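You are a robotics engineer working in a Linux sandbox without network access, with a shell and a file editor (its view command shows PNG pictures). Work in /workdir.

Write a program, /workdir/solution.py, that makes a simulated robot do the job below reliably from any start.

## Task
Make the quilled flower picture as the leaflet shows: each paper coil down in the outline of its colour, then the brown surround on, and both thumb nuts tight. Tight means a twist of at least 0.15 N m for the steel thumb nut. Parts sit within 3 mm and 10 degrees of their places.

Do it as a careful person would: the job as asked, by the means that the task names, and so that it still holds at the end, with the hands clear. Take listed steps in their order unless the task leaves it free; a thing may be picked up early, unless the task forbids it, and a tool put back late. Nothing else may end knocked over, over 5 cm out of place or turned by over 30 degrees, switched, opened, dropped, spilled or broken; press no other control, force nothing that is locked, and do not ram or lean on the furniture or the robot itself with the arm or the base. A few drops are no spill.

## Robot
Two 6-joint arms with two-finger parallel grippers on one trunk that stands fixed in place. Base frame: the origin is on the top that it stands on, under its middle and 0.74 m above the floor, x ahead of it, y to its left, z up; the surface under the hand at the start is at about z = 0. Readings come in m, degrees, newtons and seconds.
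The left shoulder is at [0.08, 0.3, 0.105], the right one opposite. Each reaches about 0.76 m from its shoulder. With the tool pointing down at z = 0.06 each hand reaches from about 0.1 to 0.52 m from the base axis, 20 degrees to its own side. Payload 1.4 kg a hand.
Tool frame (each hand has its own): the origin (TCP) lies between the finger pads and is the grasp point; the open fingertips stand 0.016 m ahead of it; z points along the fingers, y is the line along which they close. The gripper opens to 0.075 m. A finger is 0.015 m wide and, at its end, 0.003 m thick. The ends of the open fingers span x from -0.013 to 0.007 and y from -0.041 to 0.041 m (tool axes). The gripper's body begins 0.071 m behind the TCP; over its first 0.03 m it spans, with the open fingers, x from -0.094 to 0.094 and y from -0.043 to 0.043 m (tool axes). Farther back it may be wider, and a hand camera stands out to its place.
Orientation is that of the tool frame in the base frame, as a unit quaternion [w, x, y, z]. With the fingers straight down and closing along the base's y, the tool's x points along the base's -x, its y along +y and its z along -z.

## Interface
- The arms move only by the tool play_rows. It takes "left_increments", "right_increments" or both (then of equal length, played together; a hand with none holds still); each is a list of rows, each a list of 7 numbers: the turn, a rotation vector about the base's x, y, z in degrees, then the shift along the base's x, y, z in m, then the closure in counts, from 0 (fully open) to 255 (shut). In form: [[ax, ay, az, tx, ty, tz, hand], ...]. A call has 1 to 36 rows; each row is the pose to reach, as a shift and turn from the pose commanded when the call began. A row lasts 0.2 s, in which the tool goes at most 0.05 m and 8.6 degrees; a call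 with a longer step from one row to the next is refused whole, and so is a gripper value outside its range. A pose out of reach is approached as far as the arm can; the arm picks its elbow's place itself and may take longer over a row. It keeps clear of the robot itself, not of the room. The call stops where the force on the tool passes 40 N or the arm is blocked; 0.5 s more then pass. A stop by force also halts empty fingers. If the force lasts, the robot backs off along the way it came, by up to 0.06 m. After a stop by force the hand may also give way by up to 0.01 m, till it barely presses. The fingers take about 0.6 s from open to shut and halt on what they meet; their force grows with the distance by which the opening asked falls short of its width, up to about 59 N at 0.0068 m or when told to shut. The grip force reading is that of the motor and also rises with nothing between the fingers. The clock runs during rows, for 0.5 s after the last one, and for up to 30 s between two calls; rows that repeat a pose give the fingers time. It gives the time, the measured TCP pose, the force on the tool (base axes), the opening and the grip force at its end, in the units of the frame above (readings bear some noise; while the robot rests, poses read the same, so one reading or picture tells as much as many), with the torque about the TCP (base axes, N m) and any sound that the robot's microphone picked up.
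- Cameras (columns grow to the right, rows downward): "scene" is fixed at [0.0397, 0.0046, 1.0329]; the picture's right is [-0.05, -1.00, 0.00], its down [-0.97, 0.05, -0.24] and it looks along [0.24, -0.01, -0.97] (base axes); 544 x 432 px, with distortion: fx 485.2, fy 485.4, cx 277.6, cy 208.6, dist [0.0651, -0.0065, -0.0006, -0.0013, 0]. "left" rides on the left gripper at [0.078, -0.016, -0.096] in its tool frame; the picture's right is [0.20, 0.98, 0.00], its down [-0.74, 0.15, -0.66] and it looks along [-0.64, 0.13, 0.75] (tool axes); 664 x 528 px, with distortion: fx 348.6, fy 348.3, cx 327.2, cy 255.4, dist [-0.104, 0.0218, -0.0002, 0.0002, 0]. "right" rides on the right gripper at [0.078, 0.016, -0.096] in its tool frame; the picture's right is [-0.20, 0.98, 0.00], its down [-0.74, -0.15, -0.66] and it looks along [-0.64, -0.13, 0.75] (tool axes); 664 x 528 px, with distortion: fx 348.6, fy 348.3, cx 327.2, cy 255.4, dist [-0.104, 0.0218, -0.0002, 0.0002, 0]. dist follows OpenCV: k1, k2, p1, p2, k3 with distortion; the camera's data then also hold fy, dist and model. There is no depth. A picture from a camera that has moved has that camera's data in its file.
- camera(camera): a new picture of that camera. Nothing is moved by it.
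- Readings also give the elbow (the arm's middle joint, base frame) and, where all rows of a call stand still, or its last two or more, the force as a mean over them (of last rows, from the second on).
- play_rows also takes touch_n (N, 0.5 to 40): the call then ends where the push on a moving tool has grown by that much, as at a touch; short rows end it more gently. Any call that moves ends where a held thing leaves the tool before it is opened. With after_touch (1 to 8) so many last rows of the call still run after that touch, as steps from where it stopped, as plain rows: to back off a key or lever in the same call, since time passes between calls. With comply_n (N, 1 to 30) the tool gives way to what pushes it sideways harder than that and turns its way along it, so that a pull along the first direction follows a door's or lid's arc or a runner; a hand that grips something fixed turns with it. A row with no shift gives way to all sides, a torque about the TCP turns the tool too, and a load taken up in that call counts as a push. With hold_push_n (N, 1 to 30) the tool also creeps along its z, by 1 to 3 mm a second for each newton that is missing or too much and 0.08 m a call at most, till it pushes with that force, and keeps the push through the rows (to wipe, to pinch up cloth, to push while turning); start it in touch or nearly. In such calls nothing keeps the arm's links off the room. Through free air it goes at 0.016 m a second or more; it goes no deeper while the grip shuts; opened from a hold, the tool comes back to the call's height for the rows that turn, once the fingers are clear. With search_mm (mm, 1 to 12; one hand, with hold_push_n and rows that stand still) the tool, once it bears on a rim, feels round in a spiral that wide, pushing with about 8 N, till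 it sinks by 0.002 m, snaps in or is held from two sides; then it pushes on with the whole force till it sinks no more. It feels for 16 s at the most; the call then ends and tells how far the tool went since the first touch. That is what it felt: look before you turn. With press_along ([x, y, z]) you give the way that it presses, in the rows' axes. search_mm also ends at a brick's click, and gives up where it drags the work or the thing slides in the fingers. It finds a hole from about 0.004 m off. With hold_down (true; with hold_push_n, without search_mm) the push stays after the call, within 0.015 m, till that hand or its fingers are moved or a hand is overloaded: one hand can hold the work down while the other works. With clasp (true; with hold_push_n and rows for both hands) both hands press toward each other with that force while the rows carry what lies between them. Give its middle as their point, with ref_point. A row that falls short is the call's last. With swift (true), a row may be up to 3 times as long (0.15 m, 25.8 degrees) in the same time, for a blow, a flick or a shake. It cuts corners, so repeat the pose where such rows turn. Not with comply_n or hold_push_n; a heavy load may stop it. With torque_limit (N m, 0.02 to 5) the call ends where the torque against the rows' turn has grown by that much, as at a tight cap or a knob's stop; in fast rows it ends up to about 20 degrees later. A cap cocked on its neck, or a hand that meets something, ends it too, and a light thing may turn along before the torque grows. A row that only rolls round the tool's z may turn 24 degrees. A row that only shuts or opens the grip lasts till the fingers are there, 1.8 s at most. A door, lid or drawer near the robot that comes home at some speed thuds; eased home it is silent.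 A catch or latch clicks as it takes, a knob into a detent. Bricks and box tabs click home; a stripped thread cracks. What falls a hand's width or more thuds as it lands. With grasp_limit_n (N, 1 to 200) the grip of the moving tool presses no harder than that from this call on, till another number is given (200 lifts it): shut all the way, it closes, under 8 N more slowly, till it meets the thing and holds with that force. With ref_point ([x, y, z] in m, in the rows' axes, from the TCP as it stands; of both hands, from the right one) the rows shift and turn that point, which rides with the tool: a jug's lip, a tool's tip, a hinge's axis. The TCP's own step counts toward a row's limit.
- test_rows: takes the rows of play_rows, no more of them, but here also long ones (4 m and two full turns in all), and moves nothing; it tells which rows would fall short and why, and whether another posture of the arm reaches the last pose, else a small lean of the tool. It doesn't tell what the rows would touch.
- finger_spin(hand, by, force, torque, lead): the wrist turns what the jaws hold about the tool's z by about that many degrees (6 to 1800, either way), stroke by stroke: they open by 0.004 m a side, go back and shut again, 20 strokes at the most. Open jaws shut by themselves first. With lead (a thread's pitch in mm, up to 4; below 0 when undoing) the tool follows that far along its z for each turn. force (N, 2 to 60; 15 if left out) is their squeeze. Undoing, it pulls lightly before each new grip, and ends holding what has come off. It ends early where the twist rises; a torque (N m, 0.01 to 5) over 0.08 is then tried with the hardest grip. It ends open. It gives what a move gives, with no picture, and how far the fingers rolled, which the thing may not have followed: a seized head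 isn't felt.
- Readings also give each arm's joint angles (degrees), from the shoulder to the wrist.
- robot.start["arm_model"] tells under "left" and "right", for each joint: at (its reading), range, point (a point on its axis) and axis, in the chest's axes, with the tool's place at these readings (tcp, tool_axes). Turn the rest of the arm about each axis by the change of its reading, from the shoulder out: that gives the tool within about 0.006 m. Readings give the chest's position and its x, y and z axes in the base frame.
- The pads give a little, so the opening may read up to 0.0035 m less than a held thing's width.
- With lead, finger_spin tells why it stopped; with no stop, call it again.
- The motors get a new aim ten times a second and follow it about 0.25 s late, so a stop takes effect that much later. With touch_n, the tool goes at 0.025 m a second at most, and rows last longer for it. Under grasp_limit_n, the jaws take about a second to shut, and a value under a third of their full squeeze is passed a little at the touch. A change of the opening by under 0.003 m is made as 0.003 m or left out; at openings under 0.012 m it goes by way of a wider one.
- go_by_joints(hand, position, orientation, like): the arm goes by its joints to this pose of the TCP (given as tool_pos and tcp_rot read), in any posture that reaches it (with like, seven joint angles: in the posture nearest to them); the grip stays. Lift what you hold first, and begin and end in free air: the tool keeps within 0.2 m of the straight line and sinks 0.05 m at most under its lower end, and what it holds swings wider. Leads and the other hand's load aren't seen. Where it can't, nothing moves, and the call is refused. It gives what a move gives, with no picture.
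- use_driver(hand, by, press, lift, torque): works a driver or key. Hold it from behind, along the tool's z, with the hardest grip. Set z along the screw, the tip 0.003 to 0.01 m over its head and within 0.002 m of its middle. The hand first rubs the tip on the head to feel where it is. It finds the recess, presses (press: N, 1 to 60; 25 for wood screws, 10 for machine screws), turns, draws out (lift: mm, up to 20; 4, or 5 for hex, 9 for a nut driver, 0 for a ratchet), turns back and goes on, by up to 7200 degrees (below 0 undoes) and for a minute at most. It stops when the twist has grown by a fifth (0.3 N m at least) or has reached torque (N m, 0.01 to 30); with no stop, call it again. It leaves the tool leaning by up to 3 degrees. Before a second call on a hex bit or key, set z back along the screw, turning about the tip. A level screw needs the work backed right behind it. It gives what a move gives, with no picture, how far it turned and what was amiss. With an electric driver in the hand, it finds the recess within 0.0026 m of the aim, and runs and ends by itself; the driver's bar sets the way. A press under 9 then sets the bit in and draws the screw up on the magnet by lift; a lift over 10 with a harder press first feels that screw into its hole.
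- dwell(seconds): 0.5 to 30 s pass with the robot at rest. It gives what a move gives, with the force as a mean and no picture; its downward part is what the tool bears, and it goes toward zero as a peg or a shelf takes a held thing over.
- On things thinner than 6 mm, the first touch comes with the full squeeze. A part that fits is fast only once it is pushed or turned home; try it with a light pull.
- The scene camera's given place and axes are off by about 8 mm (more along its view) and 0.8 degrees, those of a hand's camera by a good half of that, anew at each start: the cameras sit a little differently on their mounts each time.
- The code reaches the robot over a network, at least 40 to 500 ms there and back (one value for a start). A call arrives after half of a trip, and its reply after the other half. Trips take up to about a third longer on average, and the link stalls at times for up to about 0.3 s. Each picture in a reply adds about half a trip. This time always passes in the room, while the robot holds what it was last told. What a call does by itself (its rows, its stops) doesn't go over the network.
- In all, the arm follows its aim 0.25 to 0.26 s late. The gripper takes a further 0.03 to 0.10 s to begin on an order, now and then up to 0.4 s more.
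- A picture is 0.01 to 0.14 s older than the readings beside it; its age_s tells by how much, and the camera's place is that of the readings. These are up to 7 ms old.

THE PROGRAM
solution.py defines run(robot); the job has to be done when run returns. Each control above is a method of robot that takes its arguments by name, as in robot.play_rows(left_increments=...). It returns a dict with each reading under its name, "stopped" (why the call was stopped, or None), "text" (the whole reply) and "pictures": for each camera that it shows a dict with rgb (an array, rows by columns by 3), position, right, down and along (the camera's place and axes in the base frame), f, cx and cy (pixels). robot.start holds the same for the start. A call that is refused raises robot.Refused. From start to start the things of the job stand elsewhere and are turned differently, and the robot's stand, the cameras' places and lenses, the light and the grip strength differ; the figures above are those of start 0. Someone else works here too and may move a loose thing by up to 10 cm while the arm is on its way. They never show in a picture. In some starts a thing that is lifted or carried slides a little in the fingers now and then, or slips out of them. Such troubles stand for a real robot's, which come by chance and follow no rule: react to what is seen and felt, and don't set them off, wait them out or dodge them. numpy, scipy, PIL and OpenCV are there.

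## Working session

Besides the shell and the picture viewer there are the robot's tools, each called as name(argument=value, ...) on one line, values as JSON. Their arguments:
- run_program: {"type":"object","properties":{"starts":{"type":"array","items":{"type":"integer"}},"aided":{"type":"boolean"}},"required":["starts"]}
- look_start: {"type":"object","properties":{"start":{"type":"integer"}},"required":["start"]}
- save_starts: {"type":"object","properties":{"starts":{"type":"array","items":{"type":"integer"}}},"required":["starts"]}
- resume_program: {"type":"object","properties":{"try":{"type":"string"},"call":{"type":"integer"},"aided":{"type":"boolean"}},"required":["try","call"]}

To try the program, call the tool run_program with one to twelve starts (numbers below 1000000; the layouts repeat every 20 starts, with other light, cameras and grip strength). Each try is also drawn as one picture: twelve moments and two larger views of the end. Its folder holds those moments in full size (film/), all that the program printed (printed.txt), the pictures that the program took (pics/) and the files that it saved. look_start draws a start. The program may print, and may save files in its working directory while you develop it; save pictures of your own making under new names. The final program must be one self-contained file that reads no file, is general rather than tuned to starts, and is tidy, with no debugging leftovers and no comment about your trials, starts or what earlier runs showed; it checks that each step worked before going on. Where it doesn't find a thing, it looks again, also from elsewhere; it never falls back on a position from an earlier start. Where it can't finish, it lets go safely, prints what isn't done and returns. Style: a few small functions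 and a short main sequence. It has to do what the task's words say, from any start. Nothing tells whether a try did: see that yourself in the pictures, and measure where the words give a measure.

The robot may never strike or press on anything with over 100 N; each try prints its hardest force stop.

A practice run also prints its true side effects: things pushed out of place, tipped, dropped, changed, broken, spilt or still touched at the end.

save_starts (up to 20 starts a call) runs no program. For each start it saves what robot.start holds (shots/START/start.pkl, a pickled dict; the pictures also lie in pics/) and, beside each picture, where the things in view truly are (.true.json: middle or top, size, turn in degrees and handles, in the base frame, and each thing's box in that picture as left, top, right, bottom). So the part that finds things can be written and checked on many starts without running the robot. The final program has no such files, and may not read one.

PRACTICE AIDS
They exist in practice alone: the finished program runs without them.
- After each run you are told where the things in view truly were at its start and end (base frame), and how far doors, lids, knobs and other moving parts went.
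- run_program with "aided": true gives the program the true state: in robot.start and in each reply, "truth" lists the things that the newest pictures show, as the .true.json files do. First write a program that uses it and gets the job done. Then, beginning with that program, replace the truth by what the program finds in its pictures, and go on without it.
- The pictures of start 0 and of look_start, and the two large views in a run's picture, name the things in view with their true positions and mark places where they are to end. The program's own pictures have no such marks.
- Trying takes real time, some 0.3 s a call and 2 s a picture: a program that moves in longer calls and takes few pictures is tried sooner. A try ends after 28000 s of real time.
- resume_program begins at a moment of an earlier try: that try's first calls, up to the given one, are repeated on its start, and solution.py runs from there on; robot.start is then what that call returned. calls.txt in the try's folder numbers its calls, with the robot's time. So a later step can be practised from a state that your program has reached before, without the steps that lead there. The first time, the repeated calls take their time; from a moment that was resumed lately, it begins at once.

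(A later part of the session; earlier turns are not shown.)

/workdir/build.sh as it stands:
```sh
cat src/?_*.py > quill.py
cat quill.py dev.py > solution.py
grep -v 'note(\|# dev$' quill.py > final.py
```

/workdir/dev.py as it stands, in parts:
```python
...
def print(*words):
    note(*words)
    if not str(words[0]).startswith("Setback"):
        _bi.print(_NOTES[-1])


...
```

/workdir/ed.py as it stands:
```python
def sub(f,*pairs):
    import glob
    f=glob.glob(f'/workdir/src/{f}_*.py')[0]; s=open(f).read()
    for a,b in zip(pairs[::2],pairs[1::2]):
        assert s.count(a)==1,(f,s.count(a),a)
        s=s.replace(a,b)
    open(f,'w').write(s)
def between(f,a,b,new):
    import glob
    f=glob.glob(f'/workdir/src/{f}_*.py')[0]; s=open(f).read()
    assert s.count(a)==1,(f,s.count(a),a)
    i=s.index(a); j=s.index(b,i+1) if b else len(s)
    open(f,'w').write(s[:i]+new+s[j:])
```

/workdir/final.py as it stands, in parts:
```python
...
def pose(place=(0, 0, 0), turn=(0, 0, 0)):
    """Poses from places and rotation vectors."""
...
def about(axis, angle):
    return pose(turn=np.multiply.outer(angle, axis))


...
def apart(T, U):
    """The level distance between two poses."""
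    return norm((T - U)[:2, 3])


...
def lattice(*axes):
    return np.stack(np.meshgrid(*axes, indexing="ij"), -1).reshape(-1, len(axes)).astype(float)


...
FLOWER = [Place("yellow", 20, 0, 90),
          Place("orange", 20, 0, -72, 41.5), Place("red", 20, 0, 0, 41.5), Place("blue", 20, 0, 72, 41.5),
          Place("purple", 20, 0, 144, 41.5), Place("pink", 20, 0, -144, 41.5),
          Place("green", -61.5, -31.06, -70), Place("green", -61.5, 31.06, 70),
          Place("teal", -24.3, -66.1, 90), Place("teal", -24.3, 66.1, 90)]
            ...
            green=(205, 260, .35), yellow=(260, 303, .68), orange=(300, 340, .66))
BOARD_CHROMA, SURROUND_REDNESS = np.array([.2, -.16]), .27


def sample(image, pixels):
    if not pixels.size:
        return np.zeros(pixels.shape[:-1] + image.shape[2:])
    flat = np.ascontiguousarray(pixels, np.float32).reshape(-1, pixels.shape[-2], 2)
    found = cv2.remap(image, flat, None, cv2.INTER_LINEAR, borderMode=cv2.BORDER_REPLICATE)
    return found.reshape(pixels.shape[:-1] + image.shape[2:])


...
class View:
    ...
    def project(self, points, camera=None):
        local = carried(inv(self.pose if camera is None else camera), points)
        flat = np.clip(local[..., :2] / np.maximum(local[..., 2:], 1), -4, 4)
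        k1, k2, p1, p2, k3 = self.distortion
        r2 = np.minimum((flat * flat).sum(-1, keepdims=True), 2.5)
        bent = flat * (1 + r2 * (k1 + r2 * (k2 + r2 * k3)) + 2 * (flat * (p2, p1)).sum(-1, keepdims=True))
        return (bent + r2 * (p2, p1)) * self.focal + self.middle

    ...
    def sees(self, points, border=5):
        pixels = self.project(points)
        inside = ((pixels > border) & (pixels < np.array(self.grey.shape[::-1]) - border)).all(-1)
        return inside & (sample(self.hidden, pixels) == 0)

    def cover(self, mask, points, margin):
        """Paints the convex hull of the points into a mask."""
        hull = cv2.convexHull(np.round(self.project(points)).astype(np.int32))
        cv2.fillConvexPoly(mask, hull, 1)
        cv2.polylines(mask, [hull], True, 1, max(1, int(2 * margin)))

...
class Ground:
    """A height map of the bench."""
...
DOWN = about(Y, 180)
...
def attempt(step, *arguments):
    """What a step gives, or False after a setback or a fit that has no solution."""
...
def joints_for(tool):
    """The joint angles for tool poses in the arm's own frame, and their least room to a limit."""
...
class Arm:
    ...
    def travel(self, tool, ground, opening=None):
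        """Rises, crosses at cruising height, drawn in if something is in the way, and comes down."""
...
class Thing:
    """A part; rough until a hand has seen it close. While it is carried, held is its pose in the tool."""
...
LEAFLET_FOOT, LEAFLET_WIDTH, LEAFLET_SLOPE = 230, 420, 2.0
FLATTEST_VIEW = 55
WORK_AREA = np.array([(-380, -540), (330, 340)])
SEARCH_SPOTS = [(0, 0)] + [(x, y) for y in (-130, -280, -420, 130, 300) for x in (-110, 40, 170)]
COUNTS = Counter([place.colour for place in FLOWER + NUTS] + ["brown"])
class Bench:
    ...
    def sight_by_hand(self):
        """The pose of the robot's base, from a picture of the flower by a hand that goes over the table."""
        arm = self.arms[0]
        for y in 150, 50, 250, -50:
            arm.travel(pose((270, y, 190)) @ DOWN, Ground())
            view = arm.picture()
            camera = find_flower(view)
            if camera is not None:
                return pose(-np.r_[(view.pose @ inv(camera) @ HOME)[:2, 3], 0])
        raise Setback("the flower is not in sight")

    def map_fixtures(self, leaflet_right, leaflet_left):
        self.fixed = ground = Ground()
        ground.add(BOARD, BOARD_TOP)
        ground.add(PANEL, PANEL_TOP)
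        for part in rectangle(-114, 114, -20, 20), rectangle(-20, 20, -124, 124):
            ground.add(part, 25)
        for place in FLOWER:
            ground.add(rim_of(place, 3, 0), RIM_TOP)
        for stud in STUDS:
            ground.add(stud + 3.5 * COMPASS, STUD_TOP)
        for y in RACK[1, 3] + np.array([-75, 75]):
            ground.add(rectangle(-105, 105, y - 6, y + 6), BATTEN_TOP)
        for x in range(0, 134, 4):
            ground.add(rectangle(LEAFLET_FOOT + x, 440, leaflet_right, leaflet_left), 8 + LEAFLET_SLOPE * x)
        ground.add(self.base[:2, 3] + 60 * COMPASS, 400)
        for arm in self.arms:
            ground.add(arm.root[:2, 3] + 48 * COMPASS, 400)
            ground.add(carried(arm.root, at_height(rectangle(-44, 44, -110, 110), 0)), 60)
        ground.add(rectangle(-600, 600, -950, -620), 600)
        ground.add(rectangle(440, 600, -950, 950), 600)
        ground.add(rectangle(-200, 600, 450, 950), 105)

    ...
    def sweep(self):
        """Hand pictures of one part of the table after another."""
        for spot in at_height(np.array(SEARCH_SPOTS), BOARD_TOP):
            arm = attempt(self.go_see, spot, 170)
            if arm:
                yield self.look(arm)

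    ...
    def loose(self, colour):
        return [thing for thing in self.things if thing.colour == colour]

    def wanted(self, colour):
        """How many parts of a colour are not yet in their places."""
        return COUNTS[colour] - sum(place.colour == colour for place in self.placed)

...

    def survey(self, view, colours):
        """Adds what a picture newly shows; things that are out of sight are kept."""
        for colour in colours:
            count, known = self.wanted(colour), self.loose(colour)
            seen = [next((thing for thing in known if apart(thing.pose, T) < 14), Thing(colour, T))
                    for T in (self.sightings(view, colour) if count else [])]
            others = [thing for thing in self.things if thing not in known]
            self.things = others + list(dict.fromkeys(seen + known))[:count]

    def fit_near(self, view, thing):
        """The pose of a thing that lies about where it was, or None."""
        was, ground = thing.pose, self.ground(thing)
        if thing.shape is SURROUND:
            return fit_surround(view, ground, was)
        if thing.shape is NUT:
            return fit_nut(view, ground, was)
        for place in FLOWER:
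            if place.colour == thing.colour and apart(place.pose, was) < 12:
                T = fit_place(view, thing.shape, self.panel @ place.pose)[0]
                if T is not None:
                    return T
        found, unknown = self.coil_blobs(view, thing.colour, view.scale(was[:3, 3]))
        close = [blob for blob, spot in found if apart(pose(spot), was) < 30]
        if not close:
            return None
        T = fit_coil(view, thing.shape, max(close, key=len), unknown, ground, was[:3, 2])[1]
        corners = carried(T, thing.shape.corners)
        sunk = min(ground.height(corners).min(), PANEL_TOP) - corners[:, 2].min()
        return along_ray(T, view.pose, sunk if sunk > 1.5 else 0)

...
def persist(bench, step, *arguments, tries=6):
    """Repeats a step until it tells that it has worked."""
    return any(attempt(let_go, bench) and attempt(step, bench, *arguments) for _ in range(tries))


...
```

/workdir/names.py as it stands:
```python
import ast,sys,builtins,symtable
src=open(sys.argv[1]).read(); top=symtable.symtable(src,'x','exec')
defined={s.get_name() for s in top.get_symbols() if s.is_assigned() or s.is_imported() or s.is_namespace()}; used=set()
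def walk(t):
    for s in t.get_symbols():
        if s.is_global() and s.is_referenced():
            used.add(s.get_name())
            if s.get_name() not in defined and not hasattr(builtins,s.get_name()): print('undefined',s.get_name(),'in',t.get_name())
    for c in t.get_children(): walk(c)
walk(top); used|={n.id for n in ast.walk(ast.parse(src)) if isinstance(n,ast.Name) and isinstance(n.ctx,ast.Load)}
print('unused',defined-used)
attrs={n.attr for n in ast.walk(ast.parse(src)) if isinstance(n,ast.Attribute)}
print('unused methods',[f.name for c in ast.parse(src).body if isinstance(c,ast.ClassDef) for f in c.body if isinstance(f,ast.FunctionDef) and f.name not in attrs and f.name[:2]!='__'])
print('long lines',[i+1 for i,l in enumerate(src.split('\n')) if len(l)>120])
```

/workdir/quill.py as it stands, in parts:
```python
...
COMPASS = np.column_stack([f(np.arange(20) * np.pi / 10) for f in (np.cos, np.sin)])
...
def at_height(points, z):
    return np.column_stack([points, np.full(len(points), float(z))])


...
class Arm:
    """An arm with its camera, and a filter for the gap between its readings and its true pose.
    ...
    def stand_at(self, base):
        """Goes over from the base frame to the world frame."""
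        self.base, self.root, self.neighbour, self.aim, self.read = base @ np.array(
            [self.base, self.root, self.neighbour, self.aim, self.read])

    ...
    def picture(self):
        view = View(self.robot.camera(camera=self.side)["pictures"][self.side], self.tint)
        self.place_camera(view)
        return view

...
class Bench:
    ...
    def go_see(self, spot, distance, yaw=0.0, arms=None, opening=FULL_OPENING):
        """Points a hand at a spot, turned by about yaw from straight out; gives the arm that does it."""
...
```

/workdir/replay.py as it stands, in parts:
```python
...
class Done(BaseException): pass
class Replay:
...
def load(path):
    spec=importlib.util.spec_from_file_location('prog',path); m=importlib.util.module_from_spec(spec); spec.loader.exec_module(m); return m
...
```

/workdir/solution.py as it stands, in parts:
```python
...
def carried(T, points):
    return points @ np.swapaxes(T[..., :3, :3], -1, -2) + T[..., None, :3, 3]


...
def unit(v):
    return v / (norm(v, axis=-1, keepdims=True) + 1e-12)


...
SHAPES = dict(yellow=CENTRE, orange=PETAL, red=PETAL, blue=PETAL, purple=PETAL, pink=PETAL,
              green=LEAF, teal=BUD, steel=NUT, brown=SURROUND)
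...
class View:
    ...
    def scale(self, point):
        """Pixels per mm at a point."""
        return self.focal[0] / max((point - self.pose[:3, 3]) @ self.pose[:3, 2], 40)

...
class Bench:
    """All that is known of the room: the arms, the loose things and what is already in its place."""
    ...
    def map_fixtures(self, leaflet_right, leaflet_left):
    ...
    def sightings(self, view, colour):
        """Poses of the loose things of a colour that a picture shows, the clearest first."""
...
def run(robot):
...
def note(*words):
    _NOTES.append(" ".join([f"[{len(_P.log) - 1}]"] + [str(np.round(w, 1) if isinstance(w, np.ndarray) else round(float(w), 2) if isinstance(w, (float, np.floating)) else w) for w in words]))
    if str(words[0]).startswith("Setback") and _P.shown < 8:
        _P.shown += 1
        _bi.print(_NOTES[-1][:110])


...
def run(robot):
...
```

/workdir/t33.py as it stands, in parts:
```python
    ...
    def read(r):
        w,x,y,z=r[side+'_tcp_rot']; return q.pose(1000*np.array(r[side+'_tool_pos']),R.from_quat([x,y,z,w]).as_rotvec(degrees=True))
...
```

```bash
cd /workdir && python - <<'E'
from ed import *
sub('e','''        for y in 150, 50, 250, -50:
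            arm.travel(pose((270, y, 190)) @ DOWN, Ground())
''','''        for radius, swing in lattice((270, 330, 210), (-35, -55, -15)):
            attempt(arm.travel, arm.root @ about(Z, swing) @ pose((radius, 0, 60)) @ about(Y, -15) @ DOWN, Ground())
''')
sub('b','''        pixels = self.project(points)
        return self.sees(points) & (norm(sample(self.chroma, pixels), axis=-1) < .15) & (sample(self.grey, pixels) > 4.8)
''','''        chroma, grey = (sample(image, self.project(points)) for image in (self.chroma, self.grey))
        return self.sees(points) & (norm(chroma, axis=-1) < .15) & (grey > 4.8)
''')
E
sh build.sh; python names.py final.py
cat > t103.py <<'E'
import pickle,numpy as np, sys, json, glob, replay, quill as q
np.set_printoptions(suppress=True,precision=0,linewidth=200)
root=q.pose((60,300,105))
print([round(float(q.joints_for(q.about(q.Z,s)@q.pose((r,0,60))@q.about(q.Y,-15)@q.DOWN)[1])) for r,s in q.lattice((270,330,210),(-35,-55,-15))])
for f in sys.argv[1:]:
    print(f); print(open(f+'/notes.txt').read()[-900:])
E
python t103.py runs/035_start{1049,1002,1039}
```

```text
unused set()
unused methods []
long lines []
[18, 18, 18, 17, 17, 17, 15, 15, 15]
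runs/035_start1049
[71] leaflet -6.0
[71] ready True [-287.8  -79.5]
[71] [('yellow', [-142.0, -20.0]), ('orange', [46.0, -377.0]), ('red', [-140.0, -297.0]), ('blue', [158.0, -269.0]), ('purple', [132.0, -374.0]), ('pink', [-17.0, -147.0]), ('green', [20.0, -288.0]), ('green', [65.0, -201.0]), ('teal', [175.0, -83.0]), ('teal', [-106.0, -370.0]), ('steel', [160.0, -33.0]), ('steel', [156.0, -174.0]), ('brown', [-5.0, 266.0])]
[72] The picture is finished.
[72] cpu 20 robot time 205.7

runs/035_start1002
[3] Setback: the left arm stopped: out of reach
[71] leaflet 12.0
[71] ready True [-287.8  -98.6]
[71] [('yellow', [-107.0, -172.0]), ('orange', [7.0, -280.0]), ('red', [-157.0, -254.0]), ('blue', [156.0, -387.0]), ('purple', [223.0, -324.0]), ('pink', [-35.0, -156.0]), ('green', [123.0, -220.0]), ('green', [21.0, -395.0]), ('teal', [159.0, -97.0]), ('teal', [-70.0, -440.0]), ('steel', [197.0, 107.0]), ('steel', [68.0, -169.0]), ('brown', [-0.0, 265.0])]
[72] The picture is finished.
[72] cpu 21 robot time 204.6

runs/035_start1039
[66] leaflet -4.0
[66] ready True [-322.    36.5]
[66] [('yellow', [-154.0, -160.0]), ('orange', [42.0, -374.0]), ('red', [-139.0, -388.0]), ('blue', [248.0, -299.0]), ('purple', [118.0, -308.0]), ('pink', [11.0, -203.0]), ('green', [183.0, 81.0]), ('green', [121.0, -390.0]), ('teal', [219.0, -147.0]), ('teal', [206.0, -123.0]), ('steel', [11.0, 167.0]), ('steel', [150.0, -113.0]), ('brown', [0.0, 266.0])]
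[67] The picture is finished.
[67] cpu 20 robot time 176.5
```

```bash
cd /workdir && cat > t104.py <<'E'
import pickle,numpy as np, sys, json, glob, replay
np.set_printoptions(suppress=True,precision=0,linewidth=200)
def truth(n):
    T={}
    for f in glob.glob('shots/*/pics/000_*.true.json'):
        if int(f.split('/')[1])%20==n%20:
            for o in json.load(open(f))['things']: T[tuple(o['centre'])]=o['name']
    p=[c for c,k in T.items() if 'panel' in k][0]
    return [(k,(np.array(c)-p)[:2]*1000) for c,k in T.items() if any(w in k for w in('coil','nut','surround'))]
KIND=dict(yellow='centre',green='leaf',teal='bud',steel='nut',brown='surround')
def views_of(f):
    m=replay.load(f+'/solution.py'); r=replay.Replay(f); got={}
    def ts(self,views): got.update(b=self,v=views); m.Bench_ts(self,[]) if 0 else None; raise replay.Done()
    m.Bench.take_stock=ts
    import io,contextlib
    try:
        with contextlib.redirect_stdout(io.StringIO()): m.run(r)
    except replay.Done: pass
    return m,got['b'],got['v']
if __name__=='__main__':
  for f in sys.argv[1:]:
    m,b,views=views_of(f); tr=truth(int(f.split('start')[1])); b.map_fixtures(-220,220); rows=[]
    for i,v in enumerate(views):
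        for c in m.SHAPES:
            for T in b.sightings(v,c):
                e=min(np.linalg.norm(p-T[:2,3]) for k,p in tr if KIND.get(c,'petal') in k)
                rows.append((c,i,v.sees(m.carried(T,m.SHAPES[c].corners)).mean(),v.scale(T[:3,3]),np.degrees(np.arccos(m.unit(v.pose[:3,3]-T[:3,3])[2])),e))
    print(f,len(views),len(rows))
    good=[r for r in rows if r[5]<6]
    print(' whole&steep:',sorted(m.Counter(r[0] for r in rows if r[2]==1 and r[4]<50).items()))
    for r in rows:
        if r[5]>=6 or r[0]=='brown': print('  %s v%d share %.2f scale %.2f angle %.0f err %.0f'%r)
E
python t104.py runs/035_start{1049,1002,1039}
```

```text
runs/035_start1049 16 64
 whole&steep: [('blue', 4), ('green', 4), ('orange', 2), ('pink', 2), ('purple', 2), ('steel', 5), ('teal', 4), ('yellow', 1)]
  brown v0 share 0.81 scale 0.84 angle 62 err 0
  brown v2 share 0.61 scale 0.89 angle 65 err 3
  purple v4 share 1.00 scale 0.82 angle 74 err 6
  green v8 share 0.56 scale 1.70 angle 46 err 15
  brown v10 share 1.00 scale 0.88 angle 72 err 19
  brown v11 share 0.46 scale 1.80 angle 28 err 11
  brown v13 share 0.92 scale 1.18 angle 56 err 12
  brown v14 share 0.51 scale 1.79 angle 15 err 5
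runs/035_start1002 16 65
 whole&steep: [('blue', 4), ('green', 4), ('pink', 1), ('purple', 3), ('steel', 4), ('teal', 5)]
  brown v0 share 0.84 scale 0.85 angle 61 err 1
  brown v1 share 0.61 scale 0.63 angle 67 err 1
  purple v4 share 1.00 scale 0.82 angle 75 err 57
  teal v4 share 1.00 scale 0.84 angle 71 err 24
  purple v5 share 1.00 scale 0.91 angle 51 err 20
  teal v7 share 1.00 scale 1.29 angle 60 err 12
  purple v8 share 1.00 scale 0.97 angle 53 err 22
  brown v10 share 1.00 scale 0.89 angle 72 err 12
  purple v11 share 0.71 scale 0.79 angle 66 err 37
  brown v11 share 0.49 scale 1.75 angle 33 err 11
  brown v13 share 0.81 scale 1.18 angle 52 err 9
  brown v14 share 0.53 scale 1.80 angle 21 err 5
runs/035_start1039 16 70
 whole&steep: [('blue', 3), ('green', 3), ('orange', 3), ('pink', 1), ('purple', 4), ('steel', 6), ('teal', 2)]
  teal v0 share 1.00 scale 0.99 angle 53 err 23
  brown v0 share 0.69 scale 0.92 angle 58 err 1
  brown v1 share 0.47 scale 0.72 angle 64 err 1
  green v2 share 0.79 scale 0.86 angle 57 err 9
  red v4 share 1.00 scale 1.03 angle 67 err 9
  blue v4 share 1.00 scale 0.87 angle 74 err 6
  brown v10 share 0.90 scale 0.87 angle 56 err 1
  brown v11 share 0.79 scale 1.17 angle 52 err 16
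  teal v12 share 1.00 scale 0.98 angle 59 err 28
  steel v13 share 1.00 scale 1.92 angle 58 err 312
  brown v13 share 0.76 scale 1.33 angle 63 err 8
  brown v14 share 0.52 scale 1.72 angle 19 err 1
```

```bash
cd /workdir && cat > t105.py <<'E'
from t104 import *
import cv2
f=sys.argv[1]; m,b,views=views_of(f); tr=truth(int(f.split('start')[1])); ims=[]
for i,v in enumerate(views):
    im=v.rgb.astype(np.uint8).copy(); im[v.hidden>0]//=2
    for k,p in tr:
        u=v.project(np.array([[*p,25]]))[0]; cv2.circle(im,tuple(int(x) for x in np.clip(u,-999,999)),10,(0,0,255),3)
    cv2.putText(im,str(i),(10,50),0,2,(255,0,0),4); ims.append(cv2.resize(im,(332,264),interpolation=cv2.INTER_AREA))
ims+=[ims[0]*0]*(-len(ims)%4)
cv2.imwrite('v/a.png',np.vstack([np.hstack(ims[i:i+4]) for i in range(0,len(ims),4)])[...,::-1])
E
python t105.py runs/035_start1002
```

```text
(no output)
```

View /workdir/v/a.png

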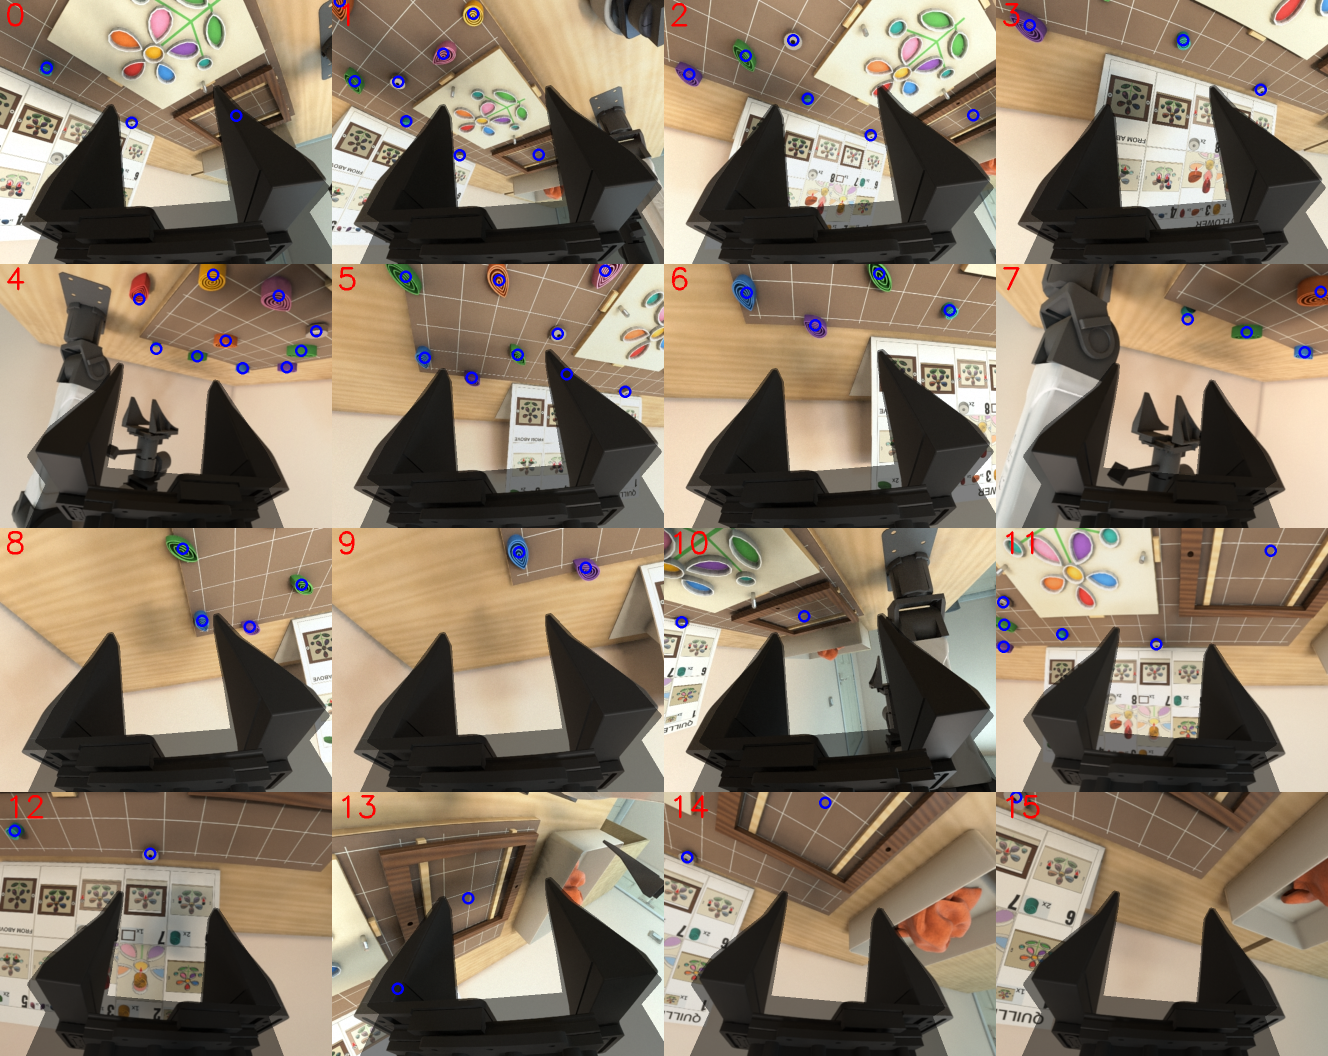

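```bash
cd /workdir && cat > t106.py <<'E'
import pickle,numpy as np,sys, quill as q
q.note=lambda *a:None
s=pickle.load(open('shots/307/start.pkl','rb'))
class R:
    start=s
    def camera(self,camera): return s
def bench(px,py):
    b=object.__new__(q.Bench); b.things=[];b.placed={};b.panel=q.pose();b.base=q.pose((-px,-py,0)); b.arms=[q.Arm(R(),k,s) for k in('left','right')]
    for a in b.arms:
        a.stand_at(b.base)
        def tr(tool,g,o=None,a=a): a.read=tool; a.parked=False
        a.travel=tr
    b.park=lambda a:setattr(a,'parked',True)
    b.map_fixtures(-450,450); return b
P=q.at_height(q.lattice(np.arange(-170,251,20),np.arange(-440,201,20)),25)
def cover(spots,dist):
    out=[]
    for px,py in (335,185),(335,85),(285,85),(335,-15):
        b=bench(px,py); ok=np.zeros(len(P),bool); anyv=ok.copy(); miss=0; sw=0; last=None
        for spot in q.at_height(np.array(spots),16):
            try: a=b.go_see(spot,dist)
            except q.Setback: miss+=1; continue
            sw+=a is not last; last=a
            v=a.picture(); ring=P[:,None]+q.at_height(18*q.COMPASS[::2],0)
            ang=np.degrees(np.arccos(q.unit(v.pose[:3,3]-P)[:,2]))
            ok|=v.sees(ring).all(1)&(ang<55); anyv|=v.sees(P)&(ang<72)
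        out.append((round(ok.mean(),3),round(anyv.mean(),3),miss,sw))
        if len(sys.argv)>1: print(P[~ok][:,:2].astype(int).tolist())
    return out
if __name__=='__main__':
  for d in 170,140,110:
    print(d,'old',cover(q.SEARCH_SPOTS,d))
    print(d,'4x6',cover([(x,y) for y in (0,-140,-280,-420,140,280) for x in (-150,-40,70,180)],d))
    print(d,'3x6',cover([(x,y) for y in (0,-140,-280,-420,140,280) for x in (-140,10,160)],d))
E
python t106.py | sed 's/np.float64//g'
```

```text
170 old [((0.868), (0.963), 0, 3), ((0.955), (0.994), 0, 5), ((0.811), (0.96), 0, 7), ((0.92), (0.993), 0, 6)]
170 4x6 [((0.945), (1.0), 0, 3), ((0.957), (1.0), 0, 7), ((0.97), (0.999), 0, 8), ((0.988), (0.997), 0, 5)]
170 3x6 [((0.924), (1.0), 0, 3), ((0.949), (1.0), 0, 7), ((0.938), (1.0), 0, 8), ((0.935), (0.997), 0, 7)]
140 old [((0.938), (0.968), 0, 3), ((0.946), (0.989), 0, 3), ((0.939), (0.988), 0, 5), ((0.939), (0.985), 0, 3)]
140 4x6 [((0.974), (1.0), 0, 3), ((0.994), (1.0), 0, 5), ((0.952), (1.0), 0, 7), ((0.956), (1.0), 0, 7)]
140 3x6 [((0.99), (1.0), 0, 3), ((0.981), (0.999), 0, 3), ((0.948), (1.0), 0, 7), ((0.985), (1.0), 0, 3)]
110 old [((0.908), (0.968), 0, 3), ((0.901), (0.988), 0, 3), ((0.913), (0.985), 0, 3), ((0.909), (0.983), 0, 2)]
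110 4x6 [((0.993), (1.0), 0, 3), ((0.983), (1.0), 0, 3), ((0.977), (0.997), 0, 5), ((0.978), (0.999), 0, 3)]
110 3x6 [((0.979), (1.0), 0, 3), ((0.948), (0.999), 0, 3), ((0.949), (1.0), 0, 5), ((0.942), (1.0), 0, 3)]
```

```bash
cd /workdir && python - <<'E'
from ed import *
sub('e','''SEARCH_SPOTS = [(0, 0)] + [(x, y) for y in (-130, -280, -420, 130, 300) for x in (-110, 40, 170)]''',
'''SEARCH_SPOTS = [(x, y) for y in (0, -140, -280, -420, 140, 280) for x in (-40, -150, 70, 180)]''',
'attempt(self.go_see, spot, 170)','attempt(self.go_see, spot, 125)')
between('e','    def survey','    def fit_near','''    def survey(self, view, colours):
        """Adds what a picture newly shows; only a plain sight of a thing overrules what is known."""
        for colour in colours:
            count, known = self.wanted(colour), self.loose(colour)
            seen = [next((thing for thing in known if apart(thing.pose, T) < 14), Thing(colour, T))
                    for T in (self.sightings(view, colour) if count else [])]
            plain = [thing for thing in seen if view.shows_plainly(thing.corners)]
            others = [thing for thing in self.things if thing not in known]
            self.things = others + list(dict.fromkeys(plain + known + seen))[:count]

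''')
sub('e','FLATTEST_VIEW = 55\n','')
sub('b','''BOARD_CHROMA, SURROUND_REDNESS = np.array([.2, -.16]), .27
''','''BOARD_CHROMA, SURROUND_REDNESS = np.array([.2, -.16]), .27
FLATTEST_VIEW = 55
''','''    def cover(self''','''    def shows_plainly(self, points):
        """Whether all these points are in sight, and from well above."""
        steep = unit(self.pose[:3, 3] - points)[:, 2] > np.cos(np.radians(FLATTEST_VIEW))
        return (self.sees(points) & steep).all()

    def cover(self''')
sub('g','''    for place in FLOWER:
        persist(bench, fill, place)
''','''    for place in FLOWER:
        persist(bench, fill, place, tries=12)
''')
E
sh build.sh; python names.py final.py
cat > exp5.py <<'E'


_above = Bench.sight_from_above
def _forced(self):
    p = self.robot.start["pictures"]["scene"]["position"]
    keep = any(np.allclose(p, k, atol=.007) for k in ((-.11, -.04, 1.04), (.12, .15, 1.09)))
    return _above(self) if keep or p[2] < .5 else None
Bench.sight_from_above = _forced
_stock = Bench.take_stock
def _told(self, views):
    _stock(self, views)
    note([(t.colour, t.pose[:2, 3].round().tolist()) for t in self.things])
Bench.take_stock = _told
E
cat exp5.py >> solution.py
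```

```text
unused set()
unused methods []
long lines []
```

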